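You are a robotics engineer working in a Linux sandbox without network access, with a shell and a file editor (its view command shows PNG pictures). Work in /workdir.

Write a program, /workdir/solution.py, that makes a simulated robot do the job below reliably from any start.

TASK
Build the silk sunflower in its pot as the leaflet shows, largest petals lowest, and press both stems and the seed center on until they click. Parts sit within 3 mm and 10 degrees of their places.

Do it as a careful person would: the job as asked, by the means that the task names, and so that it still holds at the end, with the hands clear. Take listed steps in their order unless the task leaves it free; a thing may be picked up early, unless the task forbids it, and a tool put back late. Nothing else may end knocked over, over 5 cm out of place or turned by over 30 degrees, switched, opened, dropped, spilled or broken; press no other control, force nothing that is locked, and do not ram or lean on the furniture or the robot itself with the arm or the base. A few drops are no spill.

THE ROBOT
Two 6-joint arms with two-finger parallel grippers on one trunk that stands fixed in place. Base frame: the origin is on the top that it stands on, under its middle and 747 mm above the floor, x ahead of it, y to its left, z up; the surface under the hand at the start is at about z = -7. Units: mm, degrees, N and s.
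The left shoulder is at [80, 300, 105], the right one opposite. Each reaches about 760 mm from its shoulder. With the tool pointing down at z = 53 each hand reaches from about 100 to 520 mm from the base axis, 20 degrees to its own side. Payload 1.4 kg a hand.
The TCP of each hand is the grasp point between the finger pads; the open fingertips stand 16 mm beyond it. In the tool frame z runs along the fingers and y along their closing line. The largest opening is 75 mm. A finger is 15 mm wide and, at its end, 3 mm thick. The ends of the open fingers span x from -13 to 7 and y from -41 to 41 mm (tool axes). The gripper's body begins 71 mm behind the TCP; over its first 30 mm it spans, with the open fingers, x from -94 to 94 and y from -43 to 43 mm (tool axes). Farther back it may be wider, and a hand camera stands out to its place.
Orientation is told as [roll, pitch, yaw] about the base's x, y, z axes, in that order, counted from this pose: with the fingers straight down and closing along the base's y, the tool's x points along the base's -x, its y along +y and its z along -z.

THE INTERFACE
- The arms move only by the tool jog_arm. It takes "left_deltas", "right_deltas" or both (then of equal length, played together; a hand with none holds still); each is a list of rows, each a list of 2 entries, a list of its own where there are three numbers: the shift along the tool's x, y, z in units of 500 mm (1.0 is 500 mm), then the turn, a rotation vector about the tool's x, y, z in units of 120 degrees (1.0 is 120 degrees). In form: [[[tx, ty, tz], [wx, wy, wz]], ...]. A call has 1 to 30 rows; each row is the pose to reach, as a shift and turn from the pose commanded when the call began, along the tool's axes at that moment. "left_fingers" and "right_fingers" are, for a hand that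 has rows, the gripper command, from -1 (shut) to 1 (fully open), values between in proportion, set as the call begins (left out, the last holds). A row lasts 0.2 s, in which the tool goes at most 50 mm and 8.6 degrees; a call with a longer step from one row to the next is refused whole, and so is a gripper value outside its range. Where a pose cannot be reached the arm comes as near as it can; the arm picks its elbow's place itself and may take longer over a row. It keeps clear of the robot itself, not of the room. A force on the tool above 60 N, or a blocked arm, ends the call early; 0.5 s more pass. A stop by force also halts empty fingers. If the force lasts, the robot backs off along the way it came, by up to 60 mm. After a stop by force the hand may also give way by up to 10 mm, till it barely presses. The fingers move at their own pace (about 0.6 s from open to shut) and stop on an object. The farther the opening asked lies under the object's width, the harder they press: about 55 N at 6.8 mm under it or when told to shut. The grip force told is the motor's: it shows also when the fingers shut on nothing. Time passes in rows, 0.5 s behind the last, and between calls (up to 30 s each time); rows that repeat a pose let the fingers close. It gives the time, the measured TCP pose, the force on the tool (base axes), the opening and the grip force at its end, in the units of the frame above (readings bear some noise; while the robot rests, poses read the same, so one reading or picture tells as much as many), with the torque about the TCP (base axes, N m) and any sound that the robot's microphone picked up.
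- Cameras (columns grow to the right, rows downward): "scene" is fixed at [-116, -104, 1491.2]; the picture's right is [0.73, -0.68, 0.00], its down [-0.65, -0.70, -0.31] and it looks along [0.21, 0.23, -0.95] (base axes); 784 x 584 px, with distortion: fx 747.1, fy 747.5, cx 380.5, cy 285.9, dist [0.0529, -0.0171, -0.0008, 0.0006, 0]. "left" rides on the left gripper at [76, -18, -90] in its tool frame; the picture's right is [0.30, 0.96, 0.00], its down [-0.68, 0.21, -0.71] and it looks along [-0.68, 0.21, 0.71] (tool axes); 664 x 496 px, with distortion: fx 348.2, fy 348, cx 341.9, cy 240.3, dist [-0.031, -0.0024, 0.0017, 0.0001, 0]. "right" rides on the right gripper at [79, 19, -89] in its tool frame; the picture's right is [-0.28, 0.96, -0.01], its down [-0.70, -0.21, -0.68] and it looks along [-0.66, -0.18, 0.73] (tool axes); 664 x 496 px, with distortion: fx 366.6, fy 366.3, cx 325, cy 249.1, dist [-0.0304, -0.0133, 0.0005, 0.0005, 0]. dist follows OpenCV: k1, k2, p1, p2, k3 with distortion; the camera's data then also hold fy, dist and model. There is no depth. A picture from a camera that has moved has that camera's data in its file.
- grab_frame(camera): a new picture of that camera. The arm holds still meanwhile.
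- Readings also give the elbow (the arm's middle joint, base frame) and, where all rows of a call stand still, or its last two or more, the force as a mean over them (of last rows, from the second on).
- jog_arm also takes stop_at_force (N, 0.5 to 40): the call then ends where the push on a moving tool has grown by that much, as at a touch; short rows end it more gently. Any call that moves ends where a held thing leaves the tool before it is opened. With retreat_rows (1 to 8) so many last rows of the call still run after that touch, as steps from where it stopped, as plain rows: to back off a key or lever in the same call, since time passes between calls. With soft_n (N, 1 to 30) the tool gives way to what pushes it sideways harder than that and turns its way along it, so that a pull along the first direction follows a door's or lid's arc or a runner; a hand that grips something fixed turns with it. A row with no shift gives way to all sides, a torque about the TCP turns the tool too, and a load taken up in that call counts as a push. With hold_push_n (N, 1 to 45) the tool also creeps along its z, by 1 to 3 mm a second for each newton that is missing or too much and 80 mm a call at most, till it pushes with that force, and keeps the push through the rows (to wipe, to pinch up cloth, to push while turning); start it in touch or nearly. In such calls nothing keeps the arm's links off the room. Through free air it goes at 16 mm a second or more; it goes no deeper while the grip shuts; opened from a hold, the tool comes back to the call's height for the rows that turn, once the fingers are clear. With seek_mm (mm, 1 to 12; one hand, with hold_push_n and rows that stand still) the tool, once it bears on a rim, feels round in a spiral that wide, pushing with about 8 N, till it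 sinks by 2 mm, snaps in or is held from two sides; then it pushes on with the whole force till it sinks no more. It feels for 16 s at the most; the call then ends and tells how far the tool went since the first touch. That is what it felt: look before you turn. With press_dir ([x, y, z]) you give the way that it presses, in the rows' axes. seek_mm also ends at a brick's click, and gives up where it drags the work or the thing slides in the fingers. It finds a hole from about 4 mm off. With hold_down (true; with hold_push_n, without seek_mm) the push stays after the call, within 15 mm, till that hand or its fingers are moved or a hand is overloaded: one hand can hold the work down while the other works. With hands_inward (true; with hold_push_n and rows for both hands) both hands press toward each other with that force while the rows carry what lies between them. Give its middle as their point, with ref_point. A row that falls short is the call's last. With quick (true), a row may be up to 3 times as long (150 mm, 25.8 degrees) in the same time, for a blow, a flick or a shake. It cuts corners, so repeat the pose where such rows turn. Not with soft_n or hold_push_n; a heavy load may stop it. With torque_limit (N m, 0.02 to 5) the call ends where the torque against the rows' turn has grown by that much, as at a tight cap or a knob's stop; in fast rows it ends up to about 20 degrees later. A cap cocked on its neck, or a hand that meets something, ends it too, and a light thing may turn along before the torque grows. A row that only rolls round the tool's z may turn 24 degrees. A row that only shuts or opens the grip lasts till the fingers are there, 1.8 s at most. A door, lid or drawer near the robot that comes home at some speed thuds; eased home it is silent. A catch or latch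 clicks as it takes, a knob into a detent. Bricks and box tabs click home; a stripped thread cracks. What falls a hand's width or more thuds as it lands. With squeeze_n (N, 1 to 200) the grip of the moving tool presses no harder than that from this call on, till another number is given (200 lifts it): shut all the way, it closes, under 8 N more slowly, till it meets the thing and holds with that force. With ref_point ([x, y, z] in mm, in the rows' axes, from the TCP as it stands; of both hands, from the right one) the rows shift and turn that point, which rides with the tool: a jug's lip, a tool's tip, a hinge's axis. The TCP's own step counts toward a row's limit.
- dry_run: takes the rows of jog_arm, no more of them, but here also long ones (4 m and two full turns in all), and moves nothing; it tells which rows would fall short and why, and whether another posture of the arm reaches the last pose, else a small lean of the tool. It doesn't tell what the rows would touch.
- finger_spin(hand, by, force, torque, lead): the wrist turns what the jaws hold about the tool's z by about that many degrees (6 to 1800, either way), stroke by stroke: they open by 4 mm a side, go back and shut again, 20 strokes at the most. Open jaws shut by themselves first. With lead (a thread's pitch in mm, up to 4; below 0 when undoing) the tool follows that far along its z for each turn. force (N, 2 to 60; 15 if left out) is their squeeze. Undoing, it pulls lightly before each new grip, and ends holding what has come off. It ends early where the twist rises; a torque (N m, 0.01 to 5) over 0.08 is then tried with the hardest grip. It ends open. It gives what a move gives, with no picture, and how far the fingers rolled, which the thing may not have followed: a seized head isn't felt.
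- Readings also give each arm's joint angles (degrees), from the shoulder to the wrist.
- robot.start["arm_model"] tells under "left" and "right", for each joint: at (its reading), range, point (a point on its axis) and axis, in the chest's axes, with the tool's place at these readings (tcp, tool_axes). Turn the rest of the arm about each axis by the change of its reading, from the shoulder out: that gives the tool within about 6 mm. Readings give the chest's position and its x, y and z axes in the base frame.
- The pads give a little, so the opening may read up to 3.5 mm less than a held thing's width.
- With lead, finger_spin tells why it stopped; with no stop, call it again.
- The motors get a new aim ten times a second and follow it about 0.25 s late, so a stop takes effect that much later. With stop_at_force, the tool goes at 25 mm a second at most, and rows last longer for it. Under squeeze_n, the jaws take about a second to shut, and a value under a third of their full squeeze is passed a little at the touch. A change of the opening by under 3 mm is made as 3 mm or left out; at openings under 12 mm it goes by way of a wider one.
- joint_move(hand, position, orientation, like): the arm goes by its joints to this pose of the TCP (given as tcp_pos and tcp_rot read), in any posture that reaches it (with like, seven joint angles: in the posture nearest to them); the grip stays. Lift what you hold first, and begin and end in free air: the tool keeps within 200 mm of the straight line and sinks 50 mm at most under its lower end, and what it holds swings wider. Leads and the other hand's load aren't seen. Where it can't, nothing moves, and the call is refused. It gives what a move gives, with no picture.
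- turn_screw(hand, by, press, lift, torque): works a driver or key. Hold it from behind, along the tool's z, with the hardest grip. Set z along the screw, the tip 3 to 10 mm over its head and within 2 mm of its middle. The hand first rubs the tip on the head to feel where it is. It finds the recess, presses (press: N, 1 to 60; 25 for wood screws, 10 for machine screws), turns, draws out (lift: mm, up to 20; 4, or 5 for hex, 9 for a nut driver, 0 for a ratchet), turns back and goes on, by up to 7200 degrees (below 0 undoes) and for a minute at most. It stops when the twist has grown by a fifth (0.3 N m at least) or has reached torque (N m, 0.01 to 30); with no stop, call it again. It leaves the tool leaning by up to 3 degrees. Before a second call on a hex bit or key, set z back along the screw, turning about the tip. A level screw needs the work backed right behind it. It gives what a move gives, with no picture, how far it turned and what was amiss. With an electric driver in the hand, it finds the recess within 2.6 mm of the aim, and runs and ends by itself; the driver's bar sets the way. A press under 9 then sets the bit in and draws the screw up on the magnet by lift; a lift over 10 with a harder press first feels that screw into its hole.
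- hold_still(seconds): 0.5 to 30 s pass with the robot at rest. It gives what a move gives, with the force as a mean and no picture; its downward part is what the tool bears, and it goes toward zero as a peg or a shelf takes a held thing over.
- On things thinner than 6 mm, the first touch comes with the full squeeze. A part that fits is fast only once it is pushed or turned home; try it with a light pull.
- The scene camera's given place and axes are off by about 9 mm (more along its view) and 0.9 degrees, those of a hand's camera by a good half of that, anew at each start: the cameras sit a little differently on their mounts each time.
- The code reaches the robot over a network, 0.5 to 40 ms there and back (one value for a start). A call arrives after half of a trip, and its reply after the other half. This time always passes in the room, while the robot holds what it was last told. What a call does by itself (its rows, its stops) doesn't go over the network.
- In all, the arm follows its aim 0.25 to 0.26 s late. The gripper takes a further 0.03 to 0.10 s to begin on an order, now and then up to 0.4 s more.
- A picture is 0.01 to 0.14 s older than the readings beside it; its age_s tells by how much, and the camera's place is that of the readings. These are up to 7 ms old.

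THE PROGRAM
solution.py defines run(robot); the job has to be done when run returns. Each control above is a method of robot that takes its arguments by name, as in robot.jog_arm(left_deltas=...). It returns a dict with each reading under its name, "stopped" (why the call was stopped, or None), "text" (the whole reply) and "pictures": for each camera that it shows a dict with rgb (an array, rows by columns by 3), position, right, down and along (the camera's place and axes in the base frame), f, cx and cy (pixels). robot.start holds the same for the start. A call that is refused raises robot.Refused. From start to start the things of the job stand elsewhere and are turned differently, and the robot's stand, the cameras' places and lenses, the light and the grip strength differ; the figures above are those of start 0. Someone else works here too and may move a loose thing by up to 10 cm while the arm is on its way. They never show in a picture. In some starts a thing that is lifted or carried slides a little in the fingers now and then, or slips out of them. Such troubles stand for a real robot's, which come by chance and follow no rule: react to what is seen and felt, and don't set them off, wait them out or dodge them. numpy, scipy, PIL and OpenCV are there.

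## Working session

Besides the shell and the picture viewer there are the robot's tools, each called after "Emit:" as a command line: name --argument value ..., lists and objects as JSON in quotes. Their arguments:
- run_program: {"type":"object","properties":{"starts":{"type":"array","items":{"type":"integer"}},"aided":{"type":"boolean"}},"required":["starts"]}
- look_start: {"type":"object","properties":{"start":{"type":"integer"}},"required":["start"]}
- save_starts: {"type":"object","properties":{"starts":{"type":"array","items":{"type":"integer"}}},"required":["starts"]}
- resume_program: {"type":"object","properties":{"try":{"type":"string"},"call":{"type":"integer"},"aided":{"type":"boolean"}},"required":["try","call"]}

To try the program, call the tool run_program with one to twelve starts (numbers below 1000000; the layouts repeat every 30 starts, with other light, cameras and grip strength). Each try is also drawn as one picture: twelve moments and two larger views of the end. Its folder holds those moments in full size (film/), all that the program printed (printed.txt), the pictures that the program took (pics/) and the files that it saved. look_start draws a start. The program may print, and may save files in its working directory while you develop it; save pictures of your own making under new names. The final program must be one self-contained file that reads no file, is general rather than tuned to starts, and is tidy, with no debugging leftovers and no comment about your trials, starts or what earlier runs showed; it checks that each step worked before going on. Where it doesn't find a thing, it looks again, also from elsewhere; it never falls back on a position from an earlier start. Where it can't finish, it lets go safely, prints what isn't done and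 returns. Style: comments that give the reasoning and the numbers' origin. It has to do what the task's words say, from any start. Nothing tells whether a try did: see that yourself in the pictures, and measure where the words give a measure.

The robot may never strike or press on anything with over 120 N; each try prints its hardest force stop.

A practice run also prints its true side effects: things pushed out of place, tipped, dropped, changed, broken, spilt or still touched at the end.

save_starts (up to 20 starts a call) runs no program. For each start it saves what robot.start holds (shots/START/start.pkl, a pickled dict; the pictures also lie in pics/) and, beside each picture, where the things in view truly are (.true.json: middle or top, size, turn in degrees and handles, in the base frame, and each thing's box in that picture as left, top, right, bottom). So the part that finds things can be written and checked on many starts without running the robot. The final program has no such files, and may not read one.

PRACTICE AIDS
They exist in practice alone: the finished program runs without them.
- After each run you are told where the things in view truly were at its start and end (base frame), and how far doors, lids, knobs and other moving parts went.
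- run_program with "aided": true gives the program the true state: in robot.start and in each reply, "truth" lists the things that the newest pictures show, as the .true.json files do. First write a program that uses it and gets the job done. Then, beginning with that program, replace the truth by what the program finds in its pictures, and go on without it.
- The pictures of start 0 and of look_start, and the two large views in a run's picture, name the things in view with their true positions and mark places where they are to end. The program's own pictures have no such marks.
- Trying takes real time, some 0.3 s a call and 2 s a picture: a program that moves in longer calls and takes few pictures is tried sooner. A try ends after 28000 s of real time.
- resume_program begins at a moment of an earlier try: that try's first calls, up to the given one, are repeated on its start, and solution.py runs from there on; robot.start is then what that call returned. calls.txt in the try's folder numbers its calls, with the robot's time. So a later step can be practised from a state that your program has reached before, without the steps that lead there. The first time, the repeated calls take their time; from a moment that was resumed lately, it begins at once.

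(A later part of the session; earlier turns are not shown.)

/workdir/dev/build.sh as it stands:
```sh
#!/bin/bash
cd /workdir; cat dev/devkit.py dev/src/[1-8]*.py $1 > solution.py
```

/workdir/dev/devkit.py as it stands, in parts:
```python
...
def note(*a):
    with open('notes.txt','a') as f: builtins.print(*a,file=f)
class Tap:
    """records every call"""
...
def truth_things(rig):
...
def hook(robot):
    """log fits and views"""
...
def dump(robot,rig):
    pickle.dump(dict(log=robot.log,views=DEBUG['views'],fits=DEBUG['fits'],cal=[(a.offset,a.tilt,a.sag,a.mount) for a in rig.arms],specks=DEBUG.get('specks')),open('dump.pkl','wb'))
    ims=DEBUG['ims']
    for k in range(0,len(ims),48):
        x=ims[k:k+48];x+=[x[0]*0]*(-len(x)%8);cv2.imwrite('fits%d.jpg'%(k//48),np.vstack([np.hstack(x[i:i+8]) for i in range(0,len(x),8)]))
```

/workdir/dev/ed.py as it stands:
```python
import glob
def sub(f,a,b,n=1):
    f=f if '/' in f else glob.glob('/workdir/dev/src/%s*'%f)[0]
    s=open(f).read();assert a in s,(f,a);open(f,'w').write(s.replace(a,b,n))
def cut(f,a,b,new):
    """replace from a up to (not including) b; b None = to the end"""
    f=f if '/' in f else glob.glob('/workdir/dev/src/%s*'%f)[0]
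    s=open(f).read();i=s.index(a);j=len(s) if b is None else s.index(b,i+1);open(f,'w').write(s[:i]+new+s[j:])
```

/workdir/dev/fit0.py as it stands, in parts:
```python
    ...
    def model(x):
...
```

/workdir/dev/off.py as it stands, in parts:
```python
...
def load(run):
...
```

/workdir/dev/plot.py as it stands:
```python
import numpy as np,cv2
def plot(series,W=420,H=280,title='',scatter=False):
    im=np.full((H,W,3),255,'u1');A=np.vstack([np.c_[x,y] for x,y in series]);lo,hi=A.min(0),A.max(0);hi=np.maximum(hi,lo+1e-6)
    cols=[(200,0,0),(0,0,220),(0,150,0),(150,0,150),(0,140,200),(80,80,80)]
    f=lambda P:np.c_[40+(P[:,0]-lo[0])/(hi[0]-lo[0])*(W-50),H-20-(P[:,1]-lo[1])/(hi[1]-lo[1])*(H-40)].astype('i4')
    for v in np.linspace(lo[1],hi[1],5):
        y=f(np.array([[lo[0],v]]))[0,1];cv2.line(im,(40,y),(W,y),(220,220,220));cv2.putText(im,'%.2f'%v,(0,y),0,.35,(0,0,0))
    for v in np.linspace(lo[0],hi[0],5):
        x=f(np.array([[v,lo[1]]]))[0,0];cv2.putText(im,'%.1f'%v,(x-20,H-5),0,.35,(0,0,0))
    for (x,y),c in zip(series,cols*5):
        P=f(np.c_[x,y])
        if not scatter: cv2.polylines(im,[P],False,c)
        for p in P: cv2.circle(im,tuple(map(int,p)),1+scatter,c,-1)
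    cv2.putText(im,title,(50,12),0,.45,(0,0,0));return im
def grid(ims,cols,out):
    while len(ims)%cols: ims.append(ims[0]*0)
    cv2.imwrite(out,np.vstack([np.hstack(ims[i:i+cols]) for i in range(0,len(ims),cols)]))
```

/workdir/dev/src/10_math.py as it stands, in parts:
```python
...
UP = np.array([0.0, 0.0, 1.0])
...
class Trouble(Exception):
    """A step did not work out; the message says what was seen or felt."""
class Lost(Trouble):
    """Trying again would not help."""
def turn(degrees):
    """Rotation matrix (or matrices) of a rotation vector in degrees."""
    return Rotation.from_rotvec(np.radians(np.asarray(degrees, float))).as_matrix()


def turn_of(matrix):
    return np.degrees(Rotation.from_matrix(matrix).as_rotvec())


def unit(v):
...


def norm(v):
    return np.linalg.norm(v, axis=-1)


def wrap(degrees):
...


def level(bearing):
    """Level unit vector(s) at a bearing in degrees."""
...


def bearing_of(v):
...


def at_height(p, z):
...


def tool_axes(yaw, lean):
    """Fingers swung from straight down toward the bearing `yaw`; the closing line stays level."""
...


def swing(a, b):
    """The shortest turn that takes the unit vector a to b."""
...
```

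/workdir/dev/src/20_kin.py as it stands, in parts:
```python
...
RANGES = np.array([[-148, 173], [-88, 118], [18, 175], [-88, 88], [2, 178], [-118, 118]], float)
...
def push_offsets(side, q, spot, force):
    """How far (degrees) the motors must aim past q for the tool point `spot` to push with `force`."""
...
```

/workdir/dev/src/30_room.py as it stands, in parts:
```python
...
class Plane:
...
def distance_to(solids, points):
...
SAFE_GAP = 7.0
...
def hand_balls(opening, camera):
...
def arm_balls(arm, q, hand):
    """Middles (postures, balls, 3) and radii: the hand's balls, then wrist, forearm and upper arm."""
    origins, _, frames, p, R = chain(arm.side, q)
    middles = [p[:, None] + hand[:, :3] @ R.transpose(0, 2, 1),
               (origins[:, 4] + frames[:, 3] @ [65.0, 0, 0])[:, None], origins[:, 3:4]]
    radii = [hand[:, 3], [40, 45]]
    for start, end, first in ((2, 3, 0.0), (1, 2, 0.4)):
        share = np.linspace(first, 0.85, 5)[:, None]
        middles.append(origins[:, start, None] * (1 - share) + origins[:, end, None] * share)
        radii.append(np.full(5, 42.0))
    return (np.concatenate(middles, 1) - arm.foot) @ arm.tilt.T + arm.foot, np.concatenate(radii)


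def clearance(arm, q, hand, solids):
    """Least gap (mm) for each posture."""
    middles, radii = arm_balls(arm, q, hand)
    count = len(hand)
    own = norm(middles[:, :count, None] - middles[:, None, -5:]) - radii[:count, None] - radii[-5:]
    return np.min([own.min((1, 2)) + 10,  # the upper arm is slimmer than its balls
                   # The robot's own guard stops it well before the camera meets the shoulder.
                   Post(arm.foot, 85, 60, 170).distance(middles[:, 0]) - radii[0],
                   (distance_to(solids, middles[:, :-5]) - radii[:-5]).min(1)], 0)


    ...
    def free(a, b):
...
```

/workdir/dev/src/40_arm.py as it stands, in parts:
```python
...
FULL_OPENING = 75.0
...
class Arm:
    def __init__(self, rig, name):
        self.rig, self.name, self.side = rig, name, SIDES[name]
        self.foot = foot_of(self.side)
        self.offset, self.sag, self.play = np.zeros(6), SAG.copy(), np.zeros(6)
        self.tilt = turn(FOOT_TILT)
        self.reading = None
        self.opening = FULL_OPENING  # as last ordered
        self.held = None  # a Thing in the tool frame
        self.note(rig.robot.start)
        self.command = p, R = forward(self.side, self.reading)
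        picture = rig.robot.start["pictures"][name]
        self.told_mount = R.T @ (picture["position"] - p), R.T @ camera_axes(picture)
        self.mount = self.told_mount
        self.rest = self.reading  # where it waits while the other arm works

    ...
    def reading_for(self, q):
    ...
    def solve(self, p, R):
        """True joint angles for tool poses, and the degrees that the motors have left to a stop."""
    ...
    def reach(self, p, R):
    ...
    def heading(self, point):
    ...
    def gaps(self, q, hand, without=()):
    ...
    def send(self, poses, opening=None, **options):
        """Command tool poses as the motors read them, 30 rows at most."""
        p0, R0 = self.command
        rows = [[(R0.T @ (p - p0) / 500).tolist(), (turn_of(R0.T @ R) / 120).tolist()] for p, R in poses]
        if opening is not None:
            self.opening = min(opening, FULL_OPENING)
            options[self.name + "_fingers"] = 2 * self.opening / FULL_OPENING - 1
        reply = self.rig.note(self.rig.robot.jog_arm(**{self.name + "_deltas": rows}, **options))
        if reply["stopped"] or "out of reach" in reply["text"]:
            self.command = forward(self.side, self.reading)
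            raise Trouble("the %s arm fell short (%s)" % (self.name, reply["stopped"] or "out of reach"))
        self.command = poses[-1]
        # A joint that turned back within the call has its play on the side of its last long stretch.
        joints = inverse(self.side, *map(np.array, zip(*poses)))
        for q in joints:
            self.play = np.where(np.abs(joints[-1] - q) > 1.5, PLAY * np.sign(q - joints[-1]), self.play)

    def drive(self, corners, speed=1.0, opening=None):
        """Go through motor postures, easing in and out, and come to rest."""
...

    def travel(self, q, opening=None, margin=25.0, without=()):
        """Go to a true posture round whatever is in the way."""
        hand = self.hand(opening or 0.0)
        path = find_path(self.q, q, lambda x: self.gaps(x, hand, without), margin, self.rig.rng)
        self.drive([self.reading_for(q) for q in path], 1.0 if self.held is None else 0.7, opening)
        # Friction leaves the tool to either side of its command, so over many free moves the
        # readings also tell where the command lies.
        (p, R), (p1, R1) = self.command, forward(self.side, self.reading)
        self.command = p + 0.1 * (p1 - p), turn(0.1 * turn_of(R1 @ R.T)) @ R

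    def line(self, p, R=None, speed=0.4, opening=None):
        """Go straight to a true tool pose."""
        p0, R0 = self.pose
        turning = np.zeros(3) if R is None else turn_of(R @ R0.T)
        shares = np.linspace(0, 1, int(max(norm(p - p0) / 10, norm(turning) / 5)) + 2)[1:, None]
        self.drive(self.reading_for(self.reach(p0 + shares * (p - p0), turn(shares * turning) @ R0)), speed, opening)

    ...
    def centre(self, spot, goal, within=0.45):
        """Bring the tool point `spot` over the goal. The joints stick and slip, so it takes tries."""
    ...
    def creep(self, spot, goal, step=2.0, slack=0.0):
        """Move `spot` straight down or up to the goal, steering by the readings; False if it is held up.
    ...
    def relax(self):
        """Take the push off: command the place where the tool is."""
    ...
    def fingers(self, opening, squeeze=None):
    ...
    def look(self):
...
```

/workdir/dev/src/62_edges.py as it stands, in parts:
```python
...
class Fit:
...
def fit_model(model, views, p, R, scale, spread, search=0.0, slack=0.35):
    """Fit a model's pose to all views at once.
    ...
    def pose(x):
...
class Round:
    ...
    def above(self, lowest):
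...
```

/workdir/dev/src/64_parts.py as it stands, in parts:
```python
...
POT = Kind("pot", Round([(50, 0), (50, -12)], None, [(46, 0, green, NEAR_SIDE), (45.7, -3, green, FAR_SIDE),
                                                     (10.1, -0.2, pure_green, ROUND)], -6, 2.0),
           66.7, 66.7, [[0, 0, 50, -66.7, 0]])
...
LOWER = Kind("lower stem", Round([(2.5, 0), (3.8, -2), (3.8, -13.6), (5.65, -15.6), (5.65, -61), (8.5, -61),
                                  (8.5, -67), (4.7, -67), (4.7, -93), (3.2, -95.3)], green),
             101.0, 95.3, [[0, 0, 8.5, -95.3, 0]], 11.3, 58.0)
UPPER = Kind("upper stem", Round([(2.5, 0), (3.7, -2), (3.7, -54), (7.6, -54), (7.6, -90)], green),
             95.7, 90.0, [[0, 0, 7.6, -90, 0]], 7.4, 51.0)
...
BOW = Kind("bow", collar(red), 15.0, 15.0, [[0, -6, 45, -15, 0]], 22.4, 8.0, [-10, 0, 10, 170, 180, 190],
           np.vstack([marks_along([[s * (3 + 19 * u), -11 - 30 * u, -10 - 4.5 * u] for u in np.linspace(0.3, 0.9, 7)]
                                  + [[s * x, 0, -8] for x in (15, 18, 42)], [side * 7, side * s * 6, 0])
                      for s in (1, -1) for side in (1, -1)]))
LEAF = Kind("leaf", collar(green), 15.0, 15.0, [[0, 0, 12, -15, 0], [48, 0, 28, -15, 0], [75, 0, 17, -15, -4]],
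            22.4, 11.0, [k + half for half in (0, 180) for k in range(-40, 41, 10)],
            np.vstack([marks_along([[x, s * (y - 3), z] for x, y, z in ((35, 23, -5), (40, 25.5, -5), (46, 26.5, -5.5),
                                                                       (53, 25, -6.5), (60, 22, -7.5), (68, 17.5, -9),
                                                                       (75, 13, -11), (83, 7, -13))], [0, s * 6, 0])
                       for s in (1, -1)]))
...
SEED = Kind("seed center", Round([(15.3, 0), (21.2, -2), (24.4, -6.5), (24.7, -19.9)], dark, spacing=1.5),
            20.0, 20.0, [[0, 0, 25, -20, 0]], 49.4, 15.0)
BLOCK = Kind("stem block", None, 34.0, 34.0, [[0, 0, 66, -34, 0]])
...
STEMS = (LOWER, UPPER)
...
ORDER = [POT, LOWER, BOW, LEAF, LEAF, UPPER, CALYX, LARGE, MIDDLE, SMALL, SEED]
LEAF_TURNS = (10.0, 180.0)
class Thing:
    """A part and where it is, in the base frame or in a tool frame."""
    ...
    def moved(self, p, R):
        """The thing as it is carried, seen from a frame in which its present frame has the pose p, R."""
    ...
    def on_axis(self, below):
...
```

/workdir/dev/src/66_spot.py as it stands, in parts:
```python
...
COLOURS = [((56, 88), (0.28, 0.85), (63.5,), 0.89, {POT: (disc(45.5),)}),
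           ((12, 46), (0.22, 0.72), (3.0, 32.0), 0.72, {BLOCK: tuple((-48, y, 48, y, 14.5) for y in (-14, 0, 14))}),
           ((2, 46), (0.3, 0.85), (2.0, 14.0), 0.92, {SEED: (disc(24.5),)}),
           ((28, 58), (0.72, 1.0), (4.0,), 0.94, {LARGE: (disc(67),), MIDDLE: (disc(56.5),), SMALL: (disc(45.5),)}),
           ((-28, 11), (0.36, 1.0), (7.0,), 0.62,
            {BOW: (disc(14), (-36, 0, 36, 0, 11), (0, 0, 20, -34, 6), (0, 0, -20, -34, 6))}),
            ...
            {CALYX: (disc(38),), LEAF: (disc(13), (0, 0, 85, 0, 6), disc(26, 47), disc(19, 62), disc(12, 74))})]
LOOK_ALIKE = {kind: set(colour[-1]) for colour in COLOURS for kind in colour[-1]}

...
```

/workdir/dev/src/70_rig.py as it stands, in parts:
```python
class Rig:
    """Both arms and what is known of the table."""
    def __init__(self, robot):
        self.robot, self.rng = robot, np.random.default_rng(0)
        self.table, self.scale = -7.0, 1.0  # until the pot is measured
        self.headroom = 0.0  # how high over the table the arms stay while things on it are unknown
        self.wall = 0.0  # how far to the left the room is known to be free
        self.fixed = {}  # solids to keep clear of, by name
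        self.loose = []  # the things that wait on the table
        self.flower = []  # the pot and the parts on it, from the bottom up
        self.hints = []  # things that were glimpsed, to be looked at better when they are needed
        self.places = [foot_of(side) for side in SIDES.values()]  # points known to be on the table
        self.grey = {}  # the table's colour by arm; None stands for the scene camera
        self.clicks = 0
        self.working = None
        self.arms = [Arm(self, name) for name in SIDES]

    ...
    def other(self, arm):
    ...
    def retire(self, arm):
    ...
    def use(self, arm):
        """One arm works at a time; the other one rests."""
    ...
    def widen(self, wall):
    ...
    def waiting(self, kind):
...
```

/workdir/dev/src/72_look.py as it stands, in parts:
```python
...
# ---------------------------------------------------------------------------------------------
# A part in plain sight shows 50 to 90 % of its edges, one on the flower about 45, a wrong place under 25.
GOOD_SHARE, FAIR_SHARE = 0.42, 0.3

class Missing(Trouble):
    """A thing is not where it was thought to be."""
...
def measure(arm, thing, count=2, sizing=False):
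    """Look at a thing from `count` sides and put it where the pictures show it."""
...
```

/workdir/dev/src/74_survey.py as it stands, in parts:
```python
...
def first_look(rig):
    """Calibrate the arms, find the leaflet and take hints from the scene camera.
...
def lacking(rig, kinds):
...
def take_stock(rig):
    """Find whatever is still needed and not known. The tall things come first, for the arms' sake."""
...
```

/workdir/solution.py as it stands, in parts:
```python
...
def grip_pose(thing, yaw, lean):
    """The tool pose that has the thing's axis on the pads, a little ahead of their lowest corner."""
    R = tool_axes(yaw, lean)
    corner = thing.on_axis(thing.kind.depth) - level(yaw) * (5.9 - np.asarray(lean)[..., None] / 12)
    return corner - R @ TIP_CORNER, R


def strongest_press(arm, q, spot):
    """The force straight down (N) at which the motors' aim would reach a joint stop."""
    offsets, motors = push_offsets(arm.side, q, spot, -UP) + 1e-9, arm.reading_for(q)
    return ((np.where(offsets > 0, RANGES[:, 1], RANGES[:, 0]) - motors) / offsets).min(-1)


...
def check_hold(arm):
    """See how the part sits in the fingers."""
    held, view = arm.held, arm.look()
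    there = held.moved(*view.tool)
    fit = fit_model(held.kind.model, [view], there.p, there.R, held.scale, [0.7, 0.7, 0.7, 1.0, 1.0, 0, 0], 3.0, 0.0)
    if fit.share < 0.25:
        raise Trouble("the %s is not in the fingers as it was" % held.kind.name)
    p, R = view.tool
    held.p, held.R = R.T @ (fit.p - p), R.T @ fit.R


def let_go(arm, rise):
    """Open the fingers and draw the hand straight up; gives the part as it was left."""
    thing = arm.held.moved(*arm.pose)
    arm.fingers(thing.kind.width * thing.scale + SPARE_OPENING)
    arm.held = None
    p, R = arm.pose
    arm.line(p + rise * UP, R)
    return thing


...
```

```bash
cd /workdir && cat > dev/src/80_pick.py <<'E'


# ---------------------------------------------------------------------------------------------
# Gripping. The closing line is always level. The arm reaches high or far only with its fingers
# leaning forward, and a part keeps that lean from the table to the flower.
# ---------------------------------------------------------------------------------------------
LEANS, BEARINGS = np.arange(0.0, 51, 5), np.arange(0.0, 360, 10)
TIP_CORNER = np.array([5.9, 0.0, 15.5])  # the lowest corner of a leaning fingertip
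SPARE_OPENING = 16.0
HARD_PRESS = 43.0  # N; push fits take up to 38


def grip_pose(thing, yaw, lean):
    """The tool pose that has the thing's axis on the pads, a little ahead of their lowest corner."""
    R = tool_axes(yaw, lean)
    corner = thing.on_axis(thing.kind.depth) - level(yaw) * (5.9 - np.asarray(lean)[..., None] / 12)
    return corner - R @ TIP_CORNER, R


def strongest_press(arm, q, spot):
    """The force straight down (N) at which the motors' aim would reach a joint stop."""
    offsets, motors = push_offsets(arm.side, q, spot, -UP) + 1e-9, arm.reading_for(q)
    return ((np.where(offsets > 0, RANGES[:, 1], RANGES[:, 0]) - motors) / offsets).min(-1)


def ease(arm, thing, rise, without, pressing=False):
    """For each lean and bearing, how well the arm holds the thing there and up to `rise` higher.

    From 0 to 8, by the room left to the joint stops and to things around; below 0 it cannot.
    """
    leans, yaws = (a.ravel() for a in np.meshgrid(LEANS, BEARINGS + thing.facing, indexing="ij"))
    p, R = grip_pose(thing, yaws, leans)
    q, room = zip(*(arm.solve(p + z * UP, R) for z in (0, rise / 2, rise)))
    score = np.minimum(np.min(room, 0) - 2.5, 8.0)
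    hand = hand_balls(thing.kind.width + SPARE_OPENING, arm.told_mount[0])
    for postures in q:
        open_ = np.flatnonzero(score > 0)
        if len(open_):
            score[open_] = np.minimum(score[open_], (arm.gaps(postures[open_], hand, without) - SAFE_GAP) * 2)
    # Upright fingers straight ahead of the arm are stiffest and best calibrated.
    score *= 1 - 0.3 * np.abs(wrap(yaws - arm.heading(thing.p))) / 180 - 0.3 * np.abs(leans - 15) / 35
    if pressing:
        spot = ((thing.p - p)[:, None] @ R)[:, 0]
        score *= np.clip(strongest_press(arm, q[0], spot) / HARD_PRESS, 0.2, 1) ** 3
    return score.reshape(len(LEANS), len(BEARINGS))


def lift_for(kind):
    """How far the hand comes and goes straight: past a stem's tip, or till the petals hang free."""
    return max(35.0, kind.depth + 14, 0 if kind in STEMS else 4 - kind.hanging[:, 3].min())


def table_ease(arm, thing, gone=()):
    return ease(arm, thing, lift_for(thing.kind), [thing, *gone])


class Grip:
    """The best way for an arm to take a thing, given its ease here and where the thing is to go."""

    def __init__(self, arm, thing, here, there):
        self.arm, self.thing = arm, thing
        if thing.kind.grips is None:
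            both = np.minimum(here, there.max(1, keepdims=True))
        else:
            both = np.where(np.isin(BEARINGS, np.mod(thing.kind.grips, 360)), np.minimum(here, there), -1.0)
        row, column = np.unravel_index((both + 0.01 * here * (both > 0)).argmax(), both.shape)
        self.score, self.lean, self.yaw = both[row, column], LEANS[row], BEARINGS[column] + thing.facing


def best(grips):
    return max(grips, key=lambda grip: grip.score)


def confirm(arm, thing):
    """A last look: someone may have moved the thing while the hand was on its way."""
    fit = fit_model(thing.kind.model.above(-thing.shown), [arm.look()], thing.p, thing.R, thing.scale,
                    [0.8, 0.8, 0.3, 0.2, 0.2, 0, 0], 3.5)
    if fit.share < (0.3 if thing in arm.rig.flower else 0.5) or norm(fit.p - thing.p) > 3.0:
        raise Missing(thing)
    thing.p = fit.p


def holds(arm, thing):
    """Whether the opening fits the thing; the pads give by up to 3.5 mm."""
    return -4.5 < arm.width - thing.kind.width * thing.scale < 2.5


def take(grip, rise):
    """Come straight down from `rise` above a thing and shut the fingers on it."""
    arm, thing, kind = grip.arm, grip.thing, grip.thing.kind
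    opening = kind.width * thing.scale + SPARE_OPENING
    p, R = grip_pose(thing, grip.yaw, grip.lean)
    spot = R.T @ (thing.p - p)
    arm.approach(p + rise * UP, R, opening + SPARE_OPENING)
    confirm(arm, thing)
    arm.line(p + 14 * UP, R, opening=opening)
    arm.centre(spot, thing.p + 12 * UP, 0.8)
    if not arm.creep(spot, thing.p, 3.0) and arm.point(spot)[2] > thing.p[2] + 2.5:
        raise Missing(thing)
    confirm(arm, thing)
    arm.fingers(0.0, 200.0 if kind in (*STEMS, SEED) else 30.0)
    if not holds(arm, thing):
        arm.fingers(opening)
        raise Missing(thing)
    p, R = arm.pose
    arm.held = held = thing.moved(-R.T @ p, R.T)
    held.p[1] -= held.on_axis(kind.depth)[1]  # the pads have centred it


def pick(grip):
    arm, thing, kind = grip.arm, grip.thing, grip.thing.kind
    take(grip, lift_for(kind))
    arm.rig.loose.remove(thing)
    arm.source = thing
    if kind in STEMS:  # out of its 29 mm hole, without dragging the block
        arm.creep(arm.held.on_axis(kind.length), thing.on_axis(kind.length) + 32 * thing.R[:, 2], 4.0, 0.5)
    arm.withdraw()
    check_hold(arm)


def check_hold(arm):
    """See how the part sits in the fingers. Between the pads it can slide, and turn about their line."""
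    held, view = arm.held, arm.look()
    p, R = view.tool
    along = unit(np.cross([0, 1, 0], held.R[:, 2]))
    axes = np.stack([along, np.cross(held.R[:, 2], along), held.R[:, 2]], 1)
    pivot = held.on_axis(held.kind.depth - 3)

    def fit_from(tip, spread, search):
        tipped = turn([0, tip, 0])
        return fit_model(held.kind.model, [view], p + R @ (pivot + tipped @ (held.p - pivot)), R @ tipped @ axes,
                         held.scale, spread, search, 0.0)

    fit = fit_from(0, [0.8, 0.6, 0.8, 1.0, 1.5, 0, 0], 3.0)
    loose = max((fit_from(tip, [4.0, 0.4, 4.0, 1.0, 6.0, 0, 0], 12.0) for tip in (0, 8, -8, 18, -18)),
                key=lambda other: other.share)
    slid = loose.share > fit.share + 0.12
    fit = loose if slid else fit
    if fit.share < 0.35 or not holds(arm, held):
        raise Trouble("the %s is not in the fingers as it was" % held.kind.name)
    held.p, held.R = R.T @ (fit.p - p), R.T @ fit.R @ axes.T @ held.R
    if slid:
        print("The %s slid in the fingers." % held.kind.name)
    return slid


def placing_pose(arm, target, easy):
    """The tool pose that has the held part upright at the target, from the table of ease there."""
    held = arm.held
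    lean = np.degrees(np.arctan2(-held.R[0, 2], -held.R[2, 2]))
    yaw = target.facing - bearing_of(tool_axes(0.0, lean) @ held.R[:, 0])
    if held.kind.grips is None:
        yaw = target.facing + BEARINGS[easy[np.abs(LEANS - lean).argmin()].argmax()]
    R = tool_axes(yaw, lean)
    R = swing(R @ held.R[:, 2], UP) @ R
    return target.p - R @ held.p, R


def let_go(arm):
    """Open the fingers and draw the hand straight up; gives the part as it was left."""
    arm.relax()
    thing = arm.held.moved(*arm.pose)
    arm.fingers(thing.kind.width * thing.scale + SPARE_OPENING)
    arm.held = None
    arm.withdraw()
    return thing


def put_down(arm, place):
    p, R = placing_pose(arm, place, table_ease(arm, place))
    over = 38.0 if place.kind in STEMS else 12.0
    arm.approach(p + lift_for(place.kind) * UP, R)
    arm.line(p + over * UP, R)
    arm.centre(arm.held.p, place.p + over * UP, 0.8)
    arm.creep(arm.held.p, place.p - 0.5 * UP, 3.0)
    let_go(arm)
    arm.rig.loose.append(place)


def free_places(rig, thing, count):
    """Places for a part with room round them, among points that are known to be on the table."""
    solids, places = rig.solids(without=[thing]), []
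    for _ in range(1500):
        point = rig.rng.dirichlet(np.ones(3)) @ rig.rng.choice(rig.places, 3)
        place = Thing(thing.kind, at_height(point, rig.table + thing.kind.tall * rig.scale),
                      turn([0, 0, rig.rng.uniform(0, 360)]), rig.scale)
        if (norm(point - rig.flower[0].middle) > 160 and len(places) < count
                and all(distance_to(solids, at_height(post.place, post.low + 5)) > post.radius + 16 for post in place.solids())):
            places.append(place)
    return places


def set_aside(rig, thing, onward):
    """Move a part to a place from which an arm can take it on; `onward` is each arm's ease at its goal."""
    here, choices = {arm: table_ease(arm, thing) for arm in rig.arms}, []
    for place in free_places(rig, thing, 40):
        there = {arm: table_ease(arm, place, [thing]) for arm in rig.arms}
        first = best(Grip(arm, thing, here[arm], there[arm]) for arm in rig.arms)
        second = best(Grip(arm, place, there[arm], onward[arm]) for arm in rig.arms)
        if min(first.score, second.score) > 0:
            choices.append((first.score * second.score, first.arm, place))
    if not choices:
        raise Trouble("no way to take the %s" % thing.kind.name)
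    _, arm, place = max(choices, key=lambda choice: choice[0])
    print("Setting the %s down elsewhere, for a better grip." % thing.kind.name)
    fetch(rig.use(arm), thing, table_ease(arm, place, [thing]))
    put_down(arm, place)


def fetch(arm, thing, there):
    measure(arm, thing)
    grip = Grip(arm, thing, table_ease(arm, thing), there)
    if grip.score <= 0:
        raise Trouble("the %s arm has no grip on the %s" % (arm.name, thing.kind.name))
    note(thing.kind.name, arm.name, "score %.1f lean %d yaw %.0f" % (grip.score, grip.lean, grip.yaw))
    pick(grip)
E
cat > dev/src/85_build.py <<'E'


# ---------------------------------------------------------------------------------------------
# Building
# ---------------------------------------------------------------------------------------------
# How deep the parts that click go over their pegs, or the lower stem into the pot; and how far
# the stems' shoulders, on which the loose parts stack, lie under their tips.
CLICK_DEPTH = {LOWER: 28.3, UPPER: 14.0, SEED: 13.7}
SHOULDER = {LOWER: 61.0, UPPER: 53.4}


def peg_of(flower):
    """What the next part goes onto."""
    return [thing for thing in flower if thing.kind in (POT, *STEMS)][-1]


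def seat_of(rig):
    """The next part as it should sit."""
    kind, peg, below = ORDER[len(rig.flower)], peg_of(rig.flower), rig.flower[-1]
    bottom = peg.on_axis(CLICK_DEPTH[kind]) if kind in CLICK_DEPTH else peg.on_axis(SHOULDER[peg.kind])
    if kind not in CLICK_DEPTH and below is not peg:
        bottom = peg.on_axis((peg.p[2] - below.p[2]) / rig.scale)
    facing = rig.facing + (LEAF_TURNS[below.kind is LEAF] if kind is LEAF else 0.0)
    seat = Thing(kind, bottom + kind.length * rig.scale * UP, turn([0, 0, facing]), rig.scale, lifted=True)
    seat.lean = 0.5 if kind in CLICK_DEPTH else 3.0
    return seat


def rise_for(rig, seat):
    """How far over its seat a part, or the hand that has left it, is clear of the flower."""
    kind = seat.kind
    clear = max(kind.length + 20, 8 - kind.hanging[:, 3].min()) * rig.scale
    return max(peg_of(rig.flower).p[2] + clear - seat.p[2], kind.depth + 12)


def seat_ease(arm, seat):
    stems = [part for part in arm.rig.flower if part.kind in STEMS]
    return ease(arm, seat, rise_for(arm.rig, seat), stems, seat.kind in CLICK_DEPTH)


def next_grip(rig):
    """The best grip that takes the next part straight to its seat, and each arm's ease at the seat."""
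    seat = seat_of(rig)
    there = {arm: seat_ease(arm, seat) for arm in rig.arms}
    return best(Grip(arm, thing, table_ease(arm, thing), there[arm])
                for arm in rig.arms for thing in rig.waiting(seat.kind)), there


def rehearse(rig, facing):
    """Go through the rest of the job in thought, with the bow facing this way.

    Gives how well it goes, and the parts over which the flower would grow before their turn.
    """
    loose, flower, rig.facing = rig.loose, rig.flower, facing
    total, trapped = 0.0, []
    for kind in ORDER[len(flower):]:
        (grip, there), seat = next_grip(rig), seat_of(rig)
        if grip.score > 0:
            total += min(grip.score, 3.0)
        else:
            movable = kind not in STEMS and best(Grip(arm, seat, there[arm], there[arm]) for arm in rig.arms).score > 0
            total -= 2.0 if movable else 30.0
            if movable and kind is not BOW and norm(grip.thing.middle - flower[0].middle) < 220:
                trapped.append((grip.thing, there))
        rig.loose = [thing for thing in rig.loose if thing is not grip.thing]
        balls = seat.balls()
        total += min((distance_to(rig.solids(without=rig.flower), balls[:, :3]) - balls[:, 3]).min() - 20, 0) / 2
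        rig.flower = rig.flower + [seat]
    rig.loose, rig.flower = loose, flower
    return total, facing, trapped


def plan_facing(rig):
    """Pot and stem are round, so the flower may face any way: take the one that suits the arms."""
    _, rig.facing, trapped = max(rehearse(rig, facing) for facing in np.arange(0.0, 360, 20))
    for thing, there in trapped:
        set_aside(rig, thing, there)
    rig.planned = True


def find_peg(arm):
    """Measure the peg with this arm's own camera; the pot may have slid, and the flower with it."""
    peg = peg_of(arm.rig.flower)
    before = peg.p
    measure(arm, peg)
    for thing in arm.rig.flower:
        if thing is not peg:
            thing.p = thing.p + peg.p - before


def enter(arm, mouth):
    """Bring the held part's lower end 5 mm past a peg's tip, a step on it, or the mouth of a hole.

    If it stands on the rim, it is lifted and tried a little to the side; rubbing round under a
    push would drag the pot.
    """
    for aside in [np.zeros(3)] * 2 + [radius * level(a) for radius, step in ((1.3, 90), (2.6, 45)) for a in range(0, 360, step)]:
        end = arm.held.on_axis(arm.held.kind.length)
        if arm.point(end)[2] > mouth[2] + 2 and norm((arm.point(end) - mouth - aside)[:2]) > 0.45:
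            arm.centre(end, mouth + aside + 4 * UP)
        if arm.creep(end, mouth + aside - 5 * UP, 1.5):
            note("   entered", aside.round(1), (arm.point(end) - mouth).round(1), arm.rig.robot.n)
            return aside
        print("   blocked", aside.round(1), (arm.point(end) - mouth).round(1), arm.rig.robot.n)
        arm.relax()
        arm.creep(end, mouth + aside + 4 * UP, 3.0)
        check_hold(arm)
    raise Trouble("the %s does not go on" % arm.held.kind.name)


def push_home(arm, seat, force):
    """Slide the held part down its peg to the seat, then push with up to `force` or until it clicks."""
    rig, heard = arm.rig, arm.rig.clicks
    end, goal = arm.held.on_axis(seat.kind.length), seat.on_axis(seat.kind.length)
    if arm.point(end)[2] > goal[2] + 7:
        arm.creep(end, goal + 6 * UP, 4.0, 0.8)
    if arm.point(end)[2] > goal[2]:
        arm.creep(end, goal - 0.3 * UP, 2.0, 0.8)
    note("   down", (arm.point(end) - goal).round(1), arm.force, "clicks", rig.clicks)
    for push in np.arange(4.0, force + 1, 3.0):
        if rig.clicks > heard:
            break
        aim = arm.reading + push_offsets(arm.side, arm.q, end, -push * UP)
        arm.drive([np.clip(aim, RANGES[:, 0] + 0.3, RANGES[:, 1] - 0.3)], 0.5)
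        note("   press", push, arm.force.round(1), (arm.point(end) - goal).round(1), rig.clicks - heard)


def mount(arm):
    """Put the held part on the flower."""
    rig, kind = arm.rig, arm.held.kind
    find_peg(arm)
    peg, seat = peg_of(rig.flower), seat_of(rig)
    for _ in range(3):
        p, R = placing_pose(arm, seat, seat_ease(arm, seat))
        arm.approach(p + rise_for(rig, seat) * UP, R)
        if not check_hold(arm):
            break
    rig.clicks = 0
    arm.creep(arm.held.on_axis(kind.length), peg.p + 5 * UP, 4.0)
    aside = enter(arm, peg.p)
    if kind in (BOW, LEAF):  # the collars pass the thin tip easily, and then meet the thick shaft
        aside = enter(arm, peg.on_axis(13.6))
    seat.p = seat.p + aside
    rig.unchecked = seat
    push_home(arm, seat, HARD_PRESS * (kind in CLICK_DEPTH))
    seat.p = let_go(arm).p


def inspect(arm):
    """Measure how the newest part sits. If all is well it joins the flower; else it is set right."""
    rig, part, seat = arm.rig, arm.rig.unchecked, seat_of(arm.rig)
    kind, peg = part.kind, peg_of(rig.flower)
    rig.flower.append(part)
    try:
        measure(arm, part)
    finally:
        rig.flower.pop()
    high = part.p[2] - seat.p[2]
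    askew = 0.0 if kind.marks is None else wrap(part.facing - seat.facing)
    print("%s: %.1f mm high, %.0f degrees askew, leans %.0f" % (kind.name, high, askew, norm(turn_of(swing(part.R[:, 2], UP)))), (part.p - seat.p)[:2].round(1), rig.robot.n)
    for thing in rig.flower + [seat]:
        thing.p = thing.p + (part.p - seat.p) * [1, 1, 0]
    # The task allows 3 mm and 10 degrees; a leaf's own weight tips it by half of the latter.
    if abs(high) < 2.4 and (kind is not LEAF or abs(askew) < 4.5) and (rig.clicks or kind not in CLICK_DEPTH):
        if kind is BOW:
            rig.facing = part.facing
        peg.shown = (peg.p[2] - seat.p[2]) / rig.scale - 1
        rig.flower.append(seat)
        rig.unchecked = None
        return
    raise Lost("not seated")


def recover(rig, trouble):
    """Bring what is known up to date after a step went wrong."""
    print("Trouble:", trouble, rig.robot.n)
    for arm in rig.arms:
        if arm.held is not None:
            arm.fingers(0.0)
            if not holds(arm, arm.held):
                print("The %s slipped out of the fingers." % arm.held.kind.name)
                rig.hints = [arm.source, Thing(arm.held.kind, at_height(arm.pose[0], rig.table), np.eye(3), rig.scale)]
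                arm.held = None
                arm.fingers(FULL_OPENING / 2)
    if isinstance(trouble, Missing):
        thing = trouble.thing
        gone = (*STEMS, BLOCK) if thing in rig.loose and thing.kind in (*STEMS, BLOCK) else ()
        rig.hints = [other for other in rig.loose if other is thing or other.kind in gone]
        rig.loose = [other for other in rig.loose if other not in rig.hints]


def advance(rig):
    """Do the next thing that the job needs."""
    holder = [arm for arm in rig.arms if arm.held is not None]
    if holder:
        rig.unchecked = None
        mount(holder[0])
    elif rig.unchecked is not None:
        inspect(rig.working)
    else:
        take_stock(rig)
        if ORDER[len(rig.flower)] is BOW and not rig.planned:
            plan_facing(rig)
        grip, there = next_grip(rig)
        if grip.score > 0:
            fetch(rig.use(grip.arm), grip.thing, there[grip.arm])
        else:
            set_aside(rig, grip.thing, there)


def build(rig):
    first_look(rig)
    moves, done = 0, 0
    while len(rig.flower) < len(ORDER):
        moves, done = moves + 1 if len(rig.flower) == done else 1, len(rig.flower)
        if moves > 14:
            raise Lost("too many tries")
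        try:
            advance(rig)
        except Lost:
            raise
        except Trouble as trouble:
            recover(rig, trouble)
E
cat > dev/t2.py <<'E'
from ed import *
sub('72','''# A part in plain sight shows 50 to 90 % of its edges, one on the flower about 45, a wrong place under 25.
GOOD_SHARE, FAIR_SHARE = 0.42, 0.3''','''# A part in plain sight shows over 80 % of its edges, one on the flower over 50, a wrong place about 25.
GOOD_SHARE, FAIR_SHARE = 0.6, 0.42''')
sub('30','''    for start, end, first in ((2, 3, 0.0), (1, 2, 0.4)):''','''    for start, end, first, radius in ((2, 3, 0.0, 42.0), (1, 2, 0.5, 32.0)):''')
sub('30','np.full(5, 42.0)','np.full(5, radius)')
sub('30','''own.min((1, 2)) + 10,  # the upper arm is slimmer than its balls''','own.min((1, 2)),')
sub('30','distance_to(solids, middles[:, :-5]) - radii[:-5]','distance_to(solids, middles) - radii')
sub('40','''        self.note(rig.robot.start)
''','''        self.source = None  # the held thing as it lay on the table
        self.way_out = None  # the height to which the hand has to rise straight before it travels
        self.note(rig.robot.start)
''')
sub('40','''    def travel(self, q, opening=None, margin=25.0, without=()):
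        """Go to a true posture round whatever is in the way."""
''','''    def travel(self, q, opening=None, margin=25.0):
        """Go to a true posture round whatever is in the way."""
        self.withdraw()
''')
sub('40','self.gaps(x, hand, without), margin','self.gaps(x, hand), margin')
sub('40','''    def line(self''','''    def approach(self, p, R, opening=None):
        """Go to a pose from which the hand will work straight down."""
        self.travel(self.reach(p, R), opening)
        self.way_out = p[2]

    def withdraw(self):
        if self.way_out is not None:
            p, R = self.pose
            heights = np.linspace(p[2], max(self.way_out, p[2]), 12)
            room = self.solve(p + (heights - p[2])[:, None] * UP, np.tile(R, (12, 1, 1)))[1]
            top = heights[max(np.cumprod(room > 0.5).sum() - 1, 0)]
            if top > p[2] + 3:
                self.line(at_height(p, top), R)
            self.way_out = None

    def line(self''')
sub('40','''        reply = self.rig.note(self.rig.robot.jog_arm(**{self.name + "_deltas": rows}, **options))
''','''        try:
            reply = self.rig.note(self.rig.robot.jog_arm(**{self.name + "_deltas": rows}, **options))
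        except self.rig.robot.Refused as refusal:
            raise Trouble("a move was refused (%s)" % refusal) from refusal
''')
sub('70','''        self.clicks = 0
''','''        self.unchecked = None  # a part that is on its peg and has yet to be inspected
        self.facing, self.planned = 0.0, False  # the bearing of the bow's right loop, and whether it is chosen
        self.clicks = 0  # heard since the present part came over its peg
''')
sub('66','LOOK_ALIKE = {kind: set(colour[-1]) for colour in COLOURS for kind in colour[-1]}','LOOK_ALIKE = {kind: set(kinds) for kinds in [STEMS] + [colour[-1] for colour in COLOURS] for kind in kinds}')
E
cd dev; python3 t2.py; cd ..; cat > dev/e9.py <<'E'
def run(robot):
    np.set_printoptions(suppress=True,precision=2,linewidth=200)
    robot=Tap(robot);hook(robot); rig=Rig(robot)
    try:
        build(rig)
        for a in rig.arms: rig.retire(a)
        print('DONE cpu %.0f'%time.process_time())
    except Exception: traceback.print_exc(limit=-2)
    finally: dump(robot,rig)
E
cat > dev/feas.py <<'E'
exec(open('/workdir/dev/off.py').read())
def start_rig(k):
    st=pickle.load(open(f'shots/{k}/start.pkl','rb'));T={}
    for f in glob.glob(f'shots/{k}/pics/*.true.json'):
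        j=json.load(open(f));j=j if isinstance(j,list) else j[[x for x in j if isinstance(j[x],list)][0]]
        for t in j: T[t['name'],tuple(t['centre'])]=t
    st['truth']=list(T.values());rig=Rig(types.SimpleNamespace(start=st));truth_things(rig);rig.scale=rig.flower[0].scale
    rig.places+=[t.middle for t in rig.loose];rig.widen(max([440]+[t.p[1]+t.kind.reach+30 for t in rig.loose]))
    for kind in ORDER:
        if kind in lacking(rig,ORDER) and kind not in STEMS: rig.loose.append(free_places(rig,Thing(kind,UP,np.eye(3),1),1)[0])
    return rig
if __name__=='__main__':
  for k in map(int,sys.argv[1:]):
    rig=start_rig(k);out=[];t=time.time()
    if lacking(rig,ORDER): print(k,'stems unknown');continue
    for kind in ORDER[1:]:
        if kind is BOW: tot,rig.facing,trapped=max(rehearse(rig,f) for f in np.arange(0.,360,20))
        g,there=next_grip(rig);out.append('%s%3.1f/%2d'%(g.arm.name[0],g.score,g.lean) if g.score>0 else '   X   ');rig.loose.remove(g.thing);rig.flower.append(seat_of(rig))
    print('%2d'%k,rig.flower[0].p[:2],'%3.0f'%rig.facing,' '.join(out),[x[0].kind.name for x in trapped],'%.0fs'%(time.time()-t),flush=True)
E
export OMP_NUM_THREADS=1 OPENBLAS_NUM_THREADS=1; python3 dev/feas.py 0 1 & python3 dev/feas.py 2 3; wait
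```

```text
 2 [228.  43.] 160 l8.0/15 l5.6/40 r5.4/40 l7.2/20 l7.3/25 l6.9/30 l6.6/35 l6.3/30 l6.8/30 r5.3/45 [] 21s
 0 [311. 184.] 240 l7.9/15 r5.7/35 r5.8/40 l6.9/20 r5.9/45 l7.3/25 l6.8/30 l6.9/30 l7.3/25 r5.9/45 [] 21s
 3 [ 201. -193.] 340 r7.5/15 r4.5/15 r6.2/20 r7.4/15 r6.5/30 r6.4/35 r6.2/40 l5.9/45 l5.8/40    X    ['seed center'] 18s
 1 [143. -56.] 300 r8.0/15 l7.9/15 r7.5/15 r7.9/15 r7.3/25 l6.9/30 r6.6/35 l6.6/35 l6.9/30 r5.7/45 [] 21s
```

```bash
cd /workdir && dev/build.sh dev/e9.py; python3 -c "import solution"; ls runs/020_start24 | grep -v "^v0"; export OMP_NUM_THREADS=1 OPENBLAS_NUM_THREADS=1; (python3 dev/feas.py $(seq 4 29) > viz/feas.txt 2>&1 &)
```

```text
calls.txt
dump.pkl
film
film.png
fits0.jpg
notes.txt
pics
printed.txt
solution.py
```

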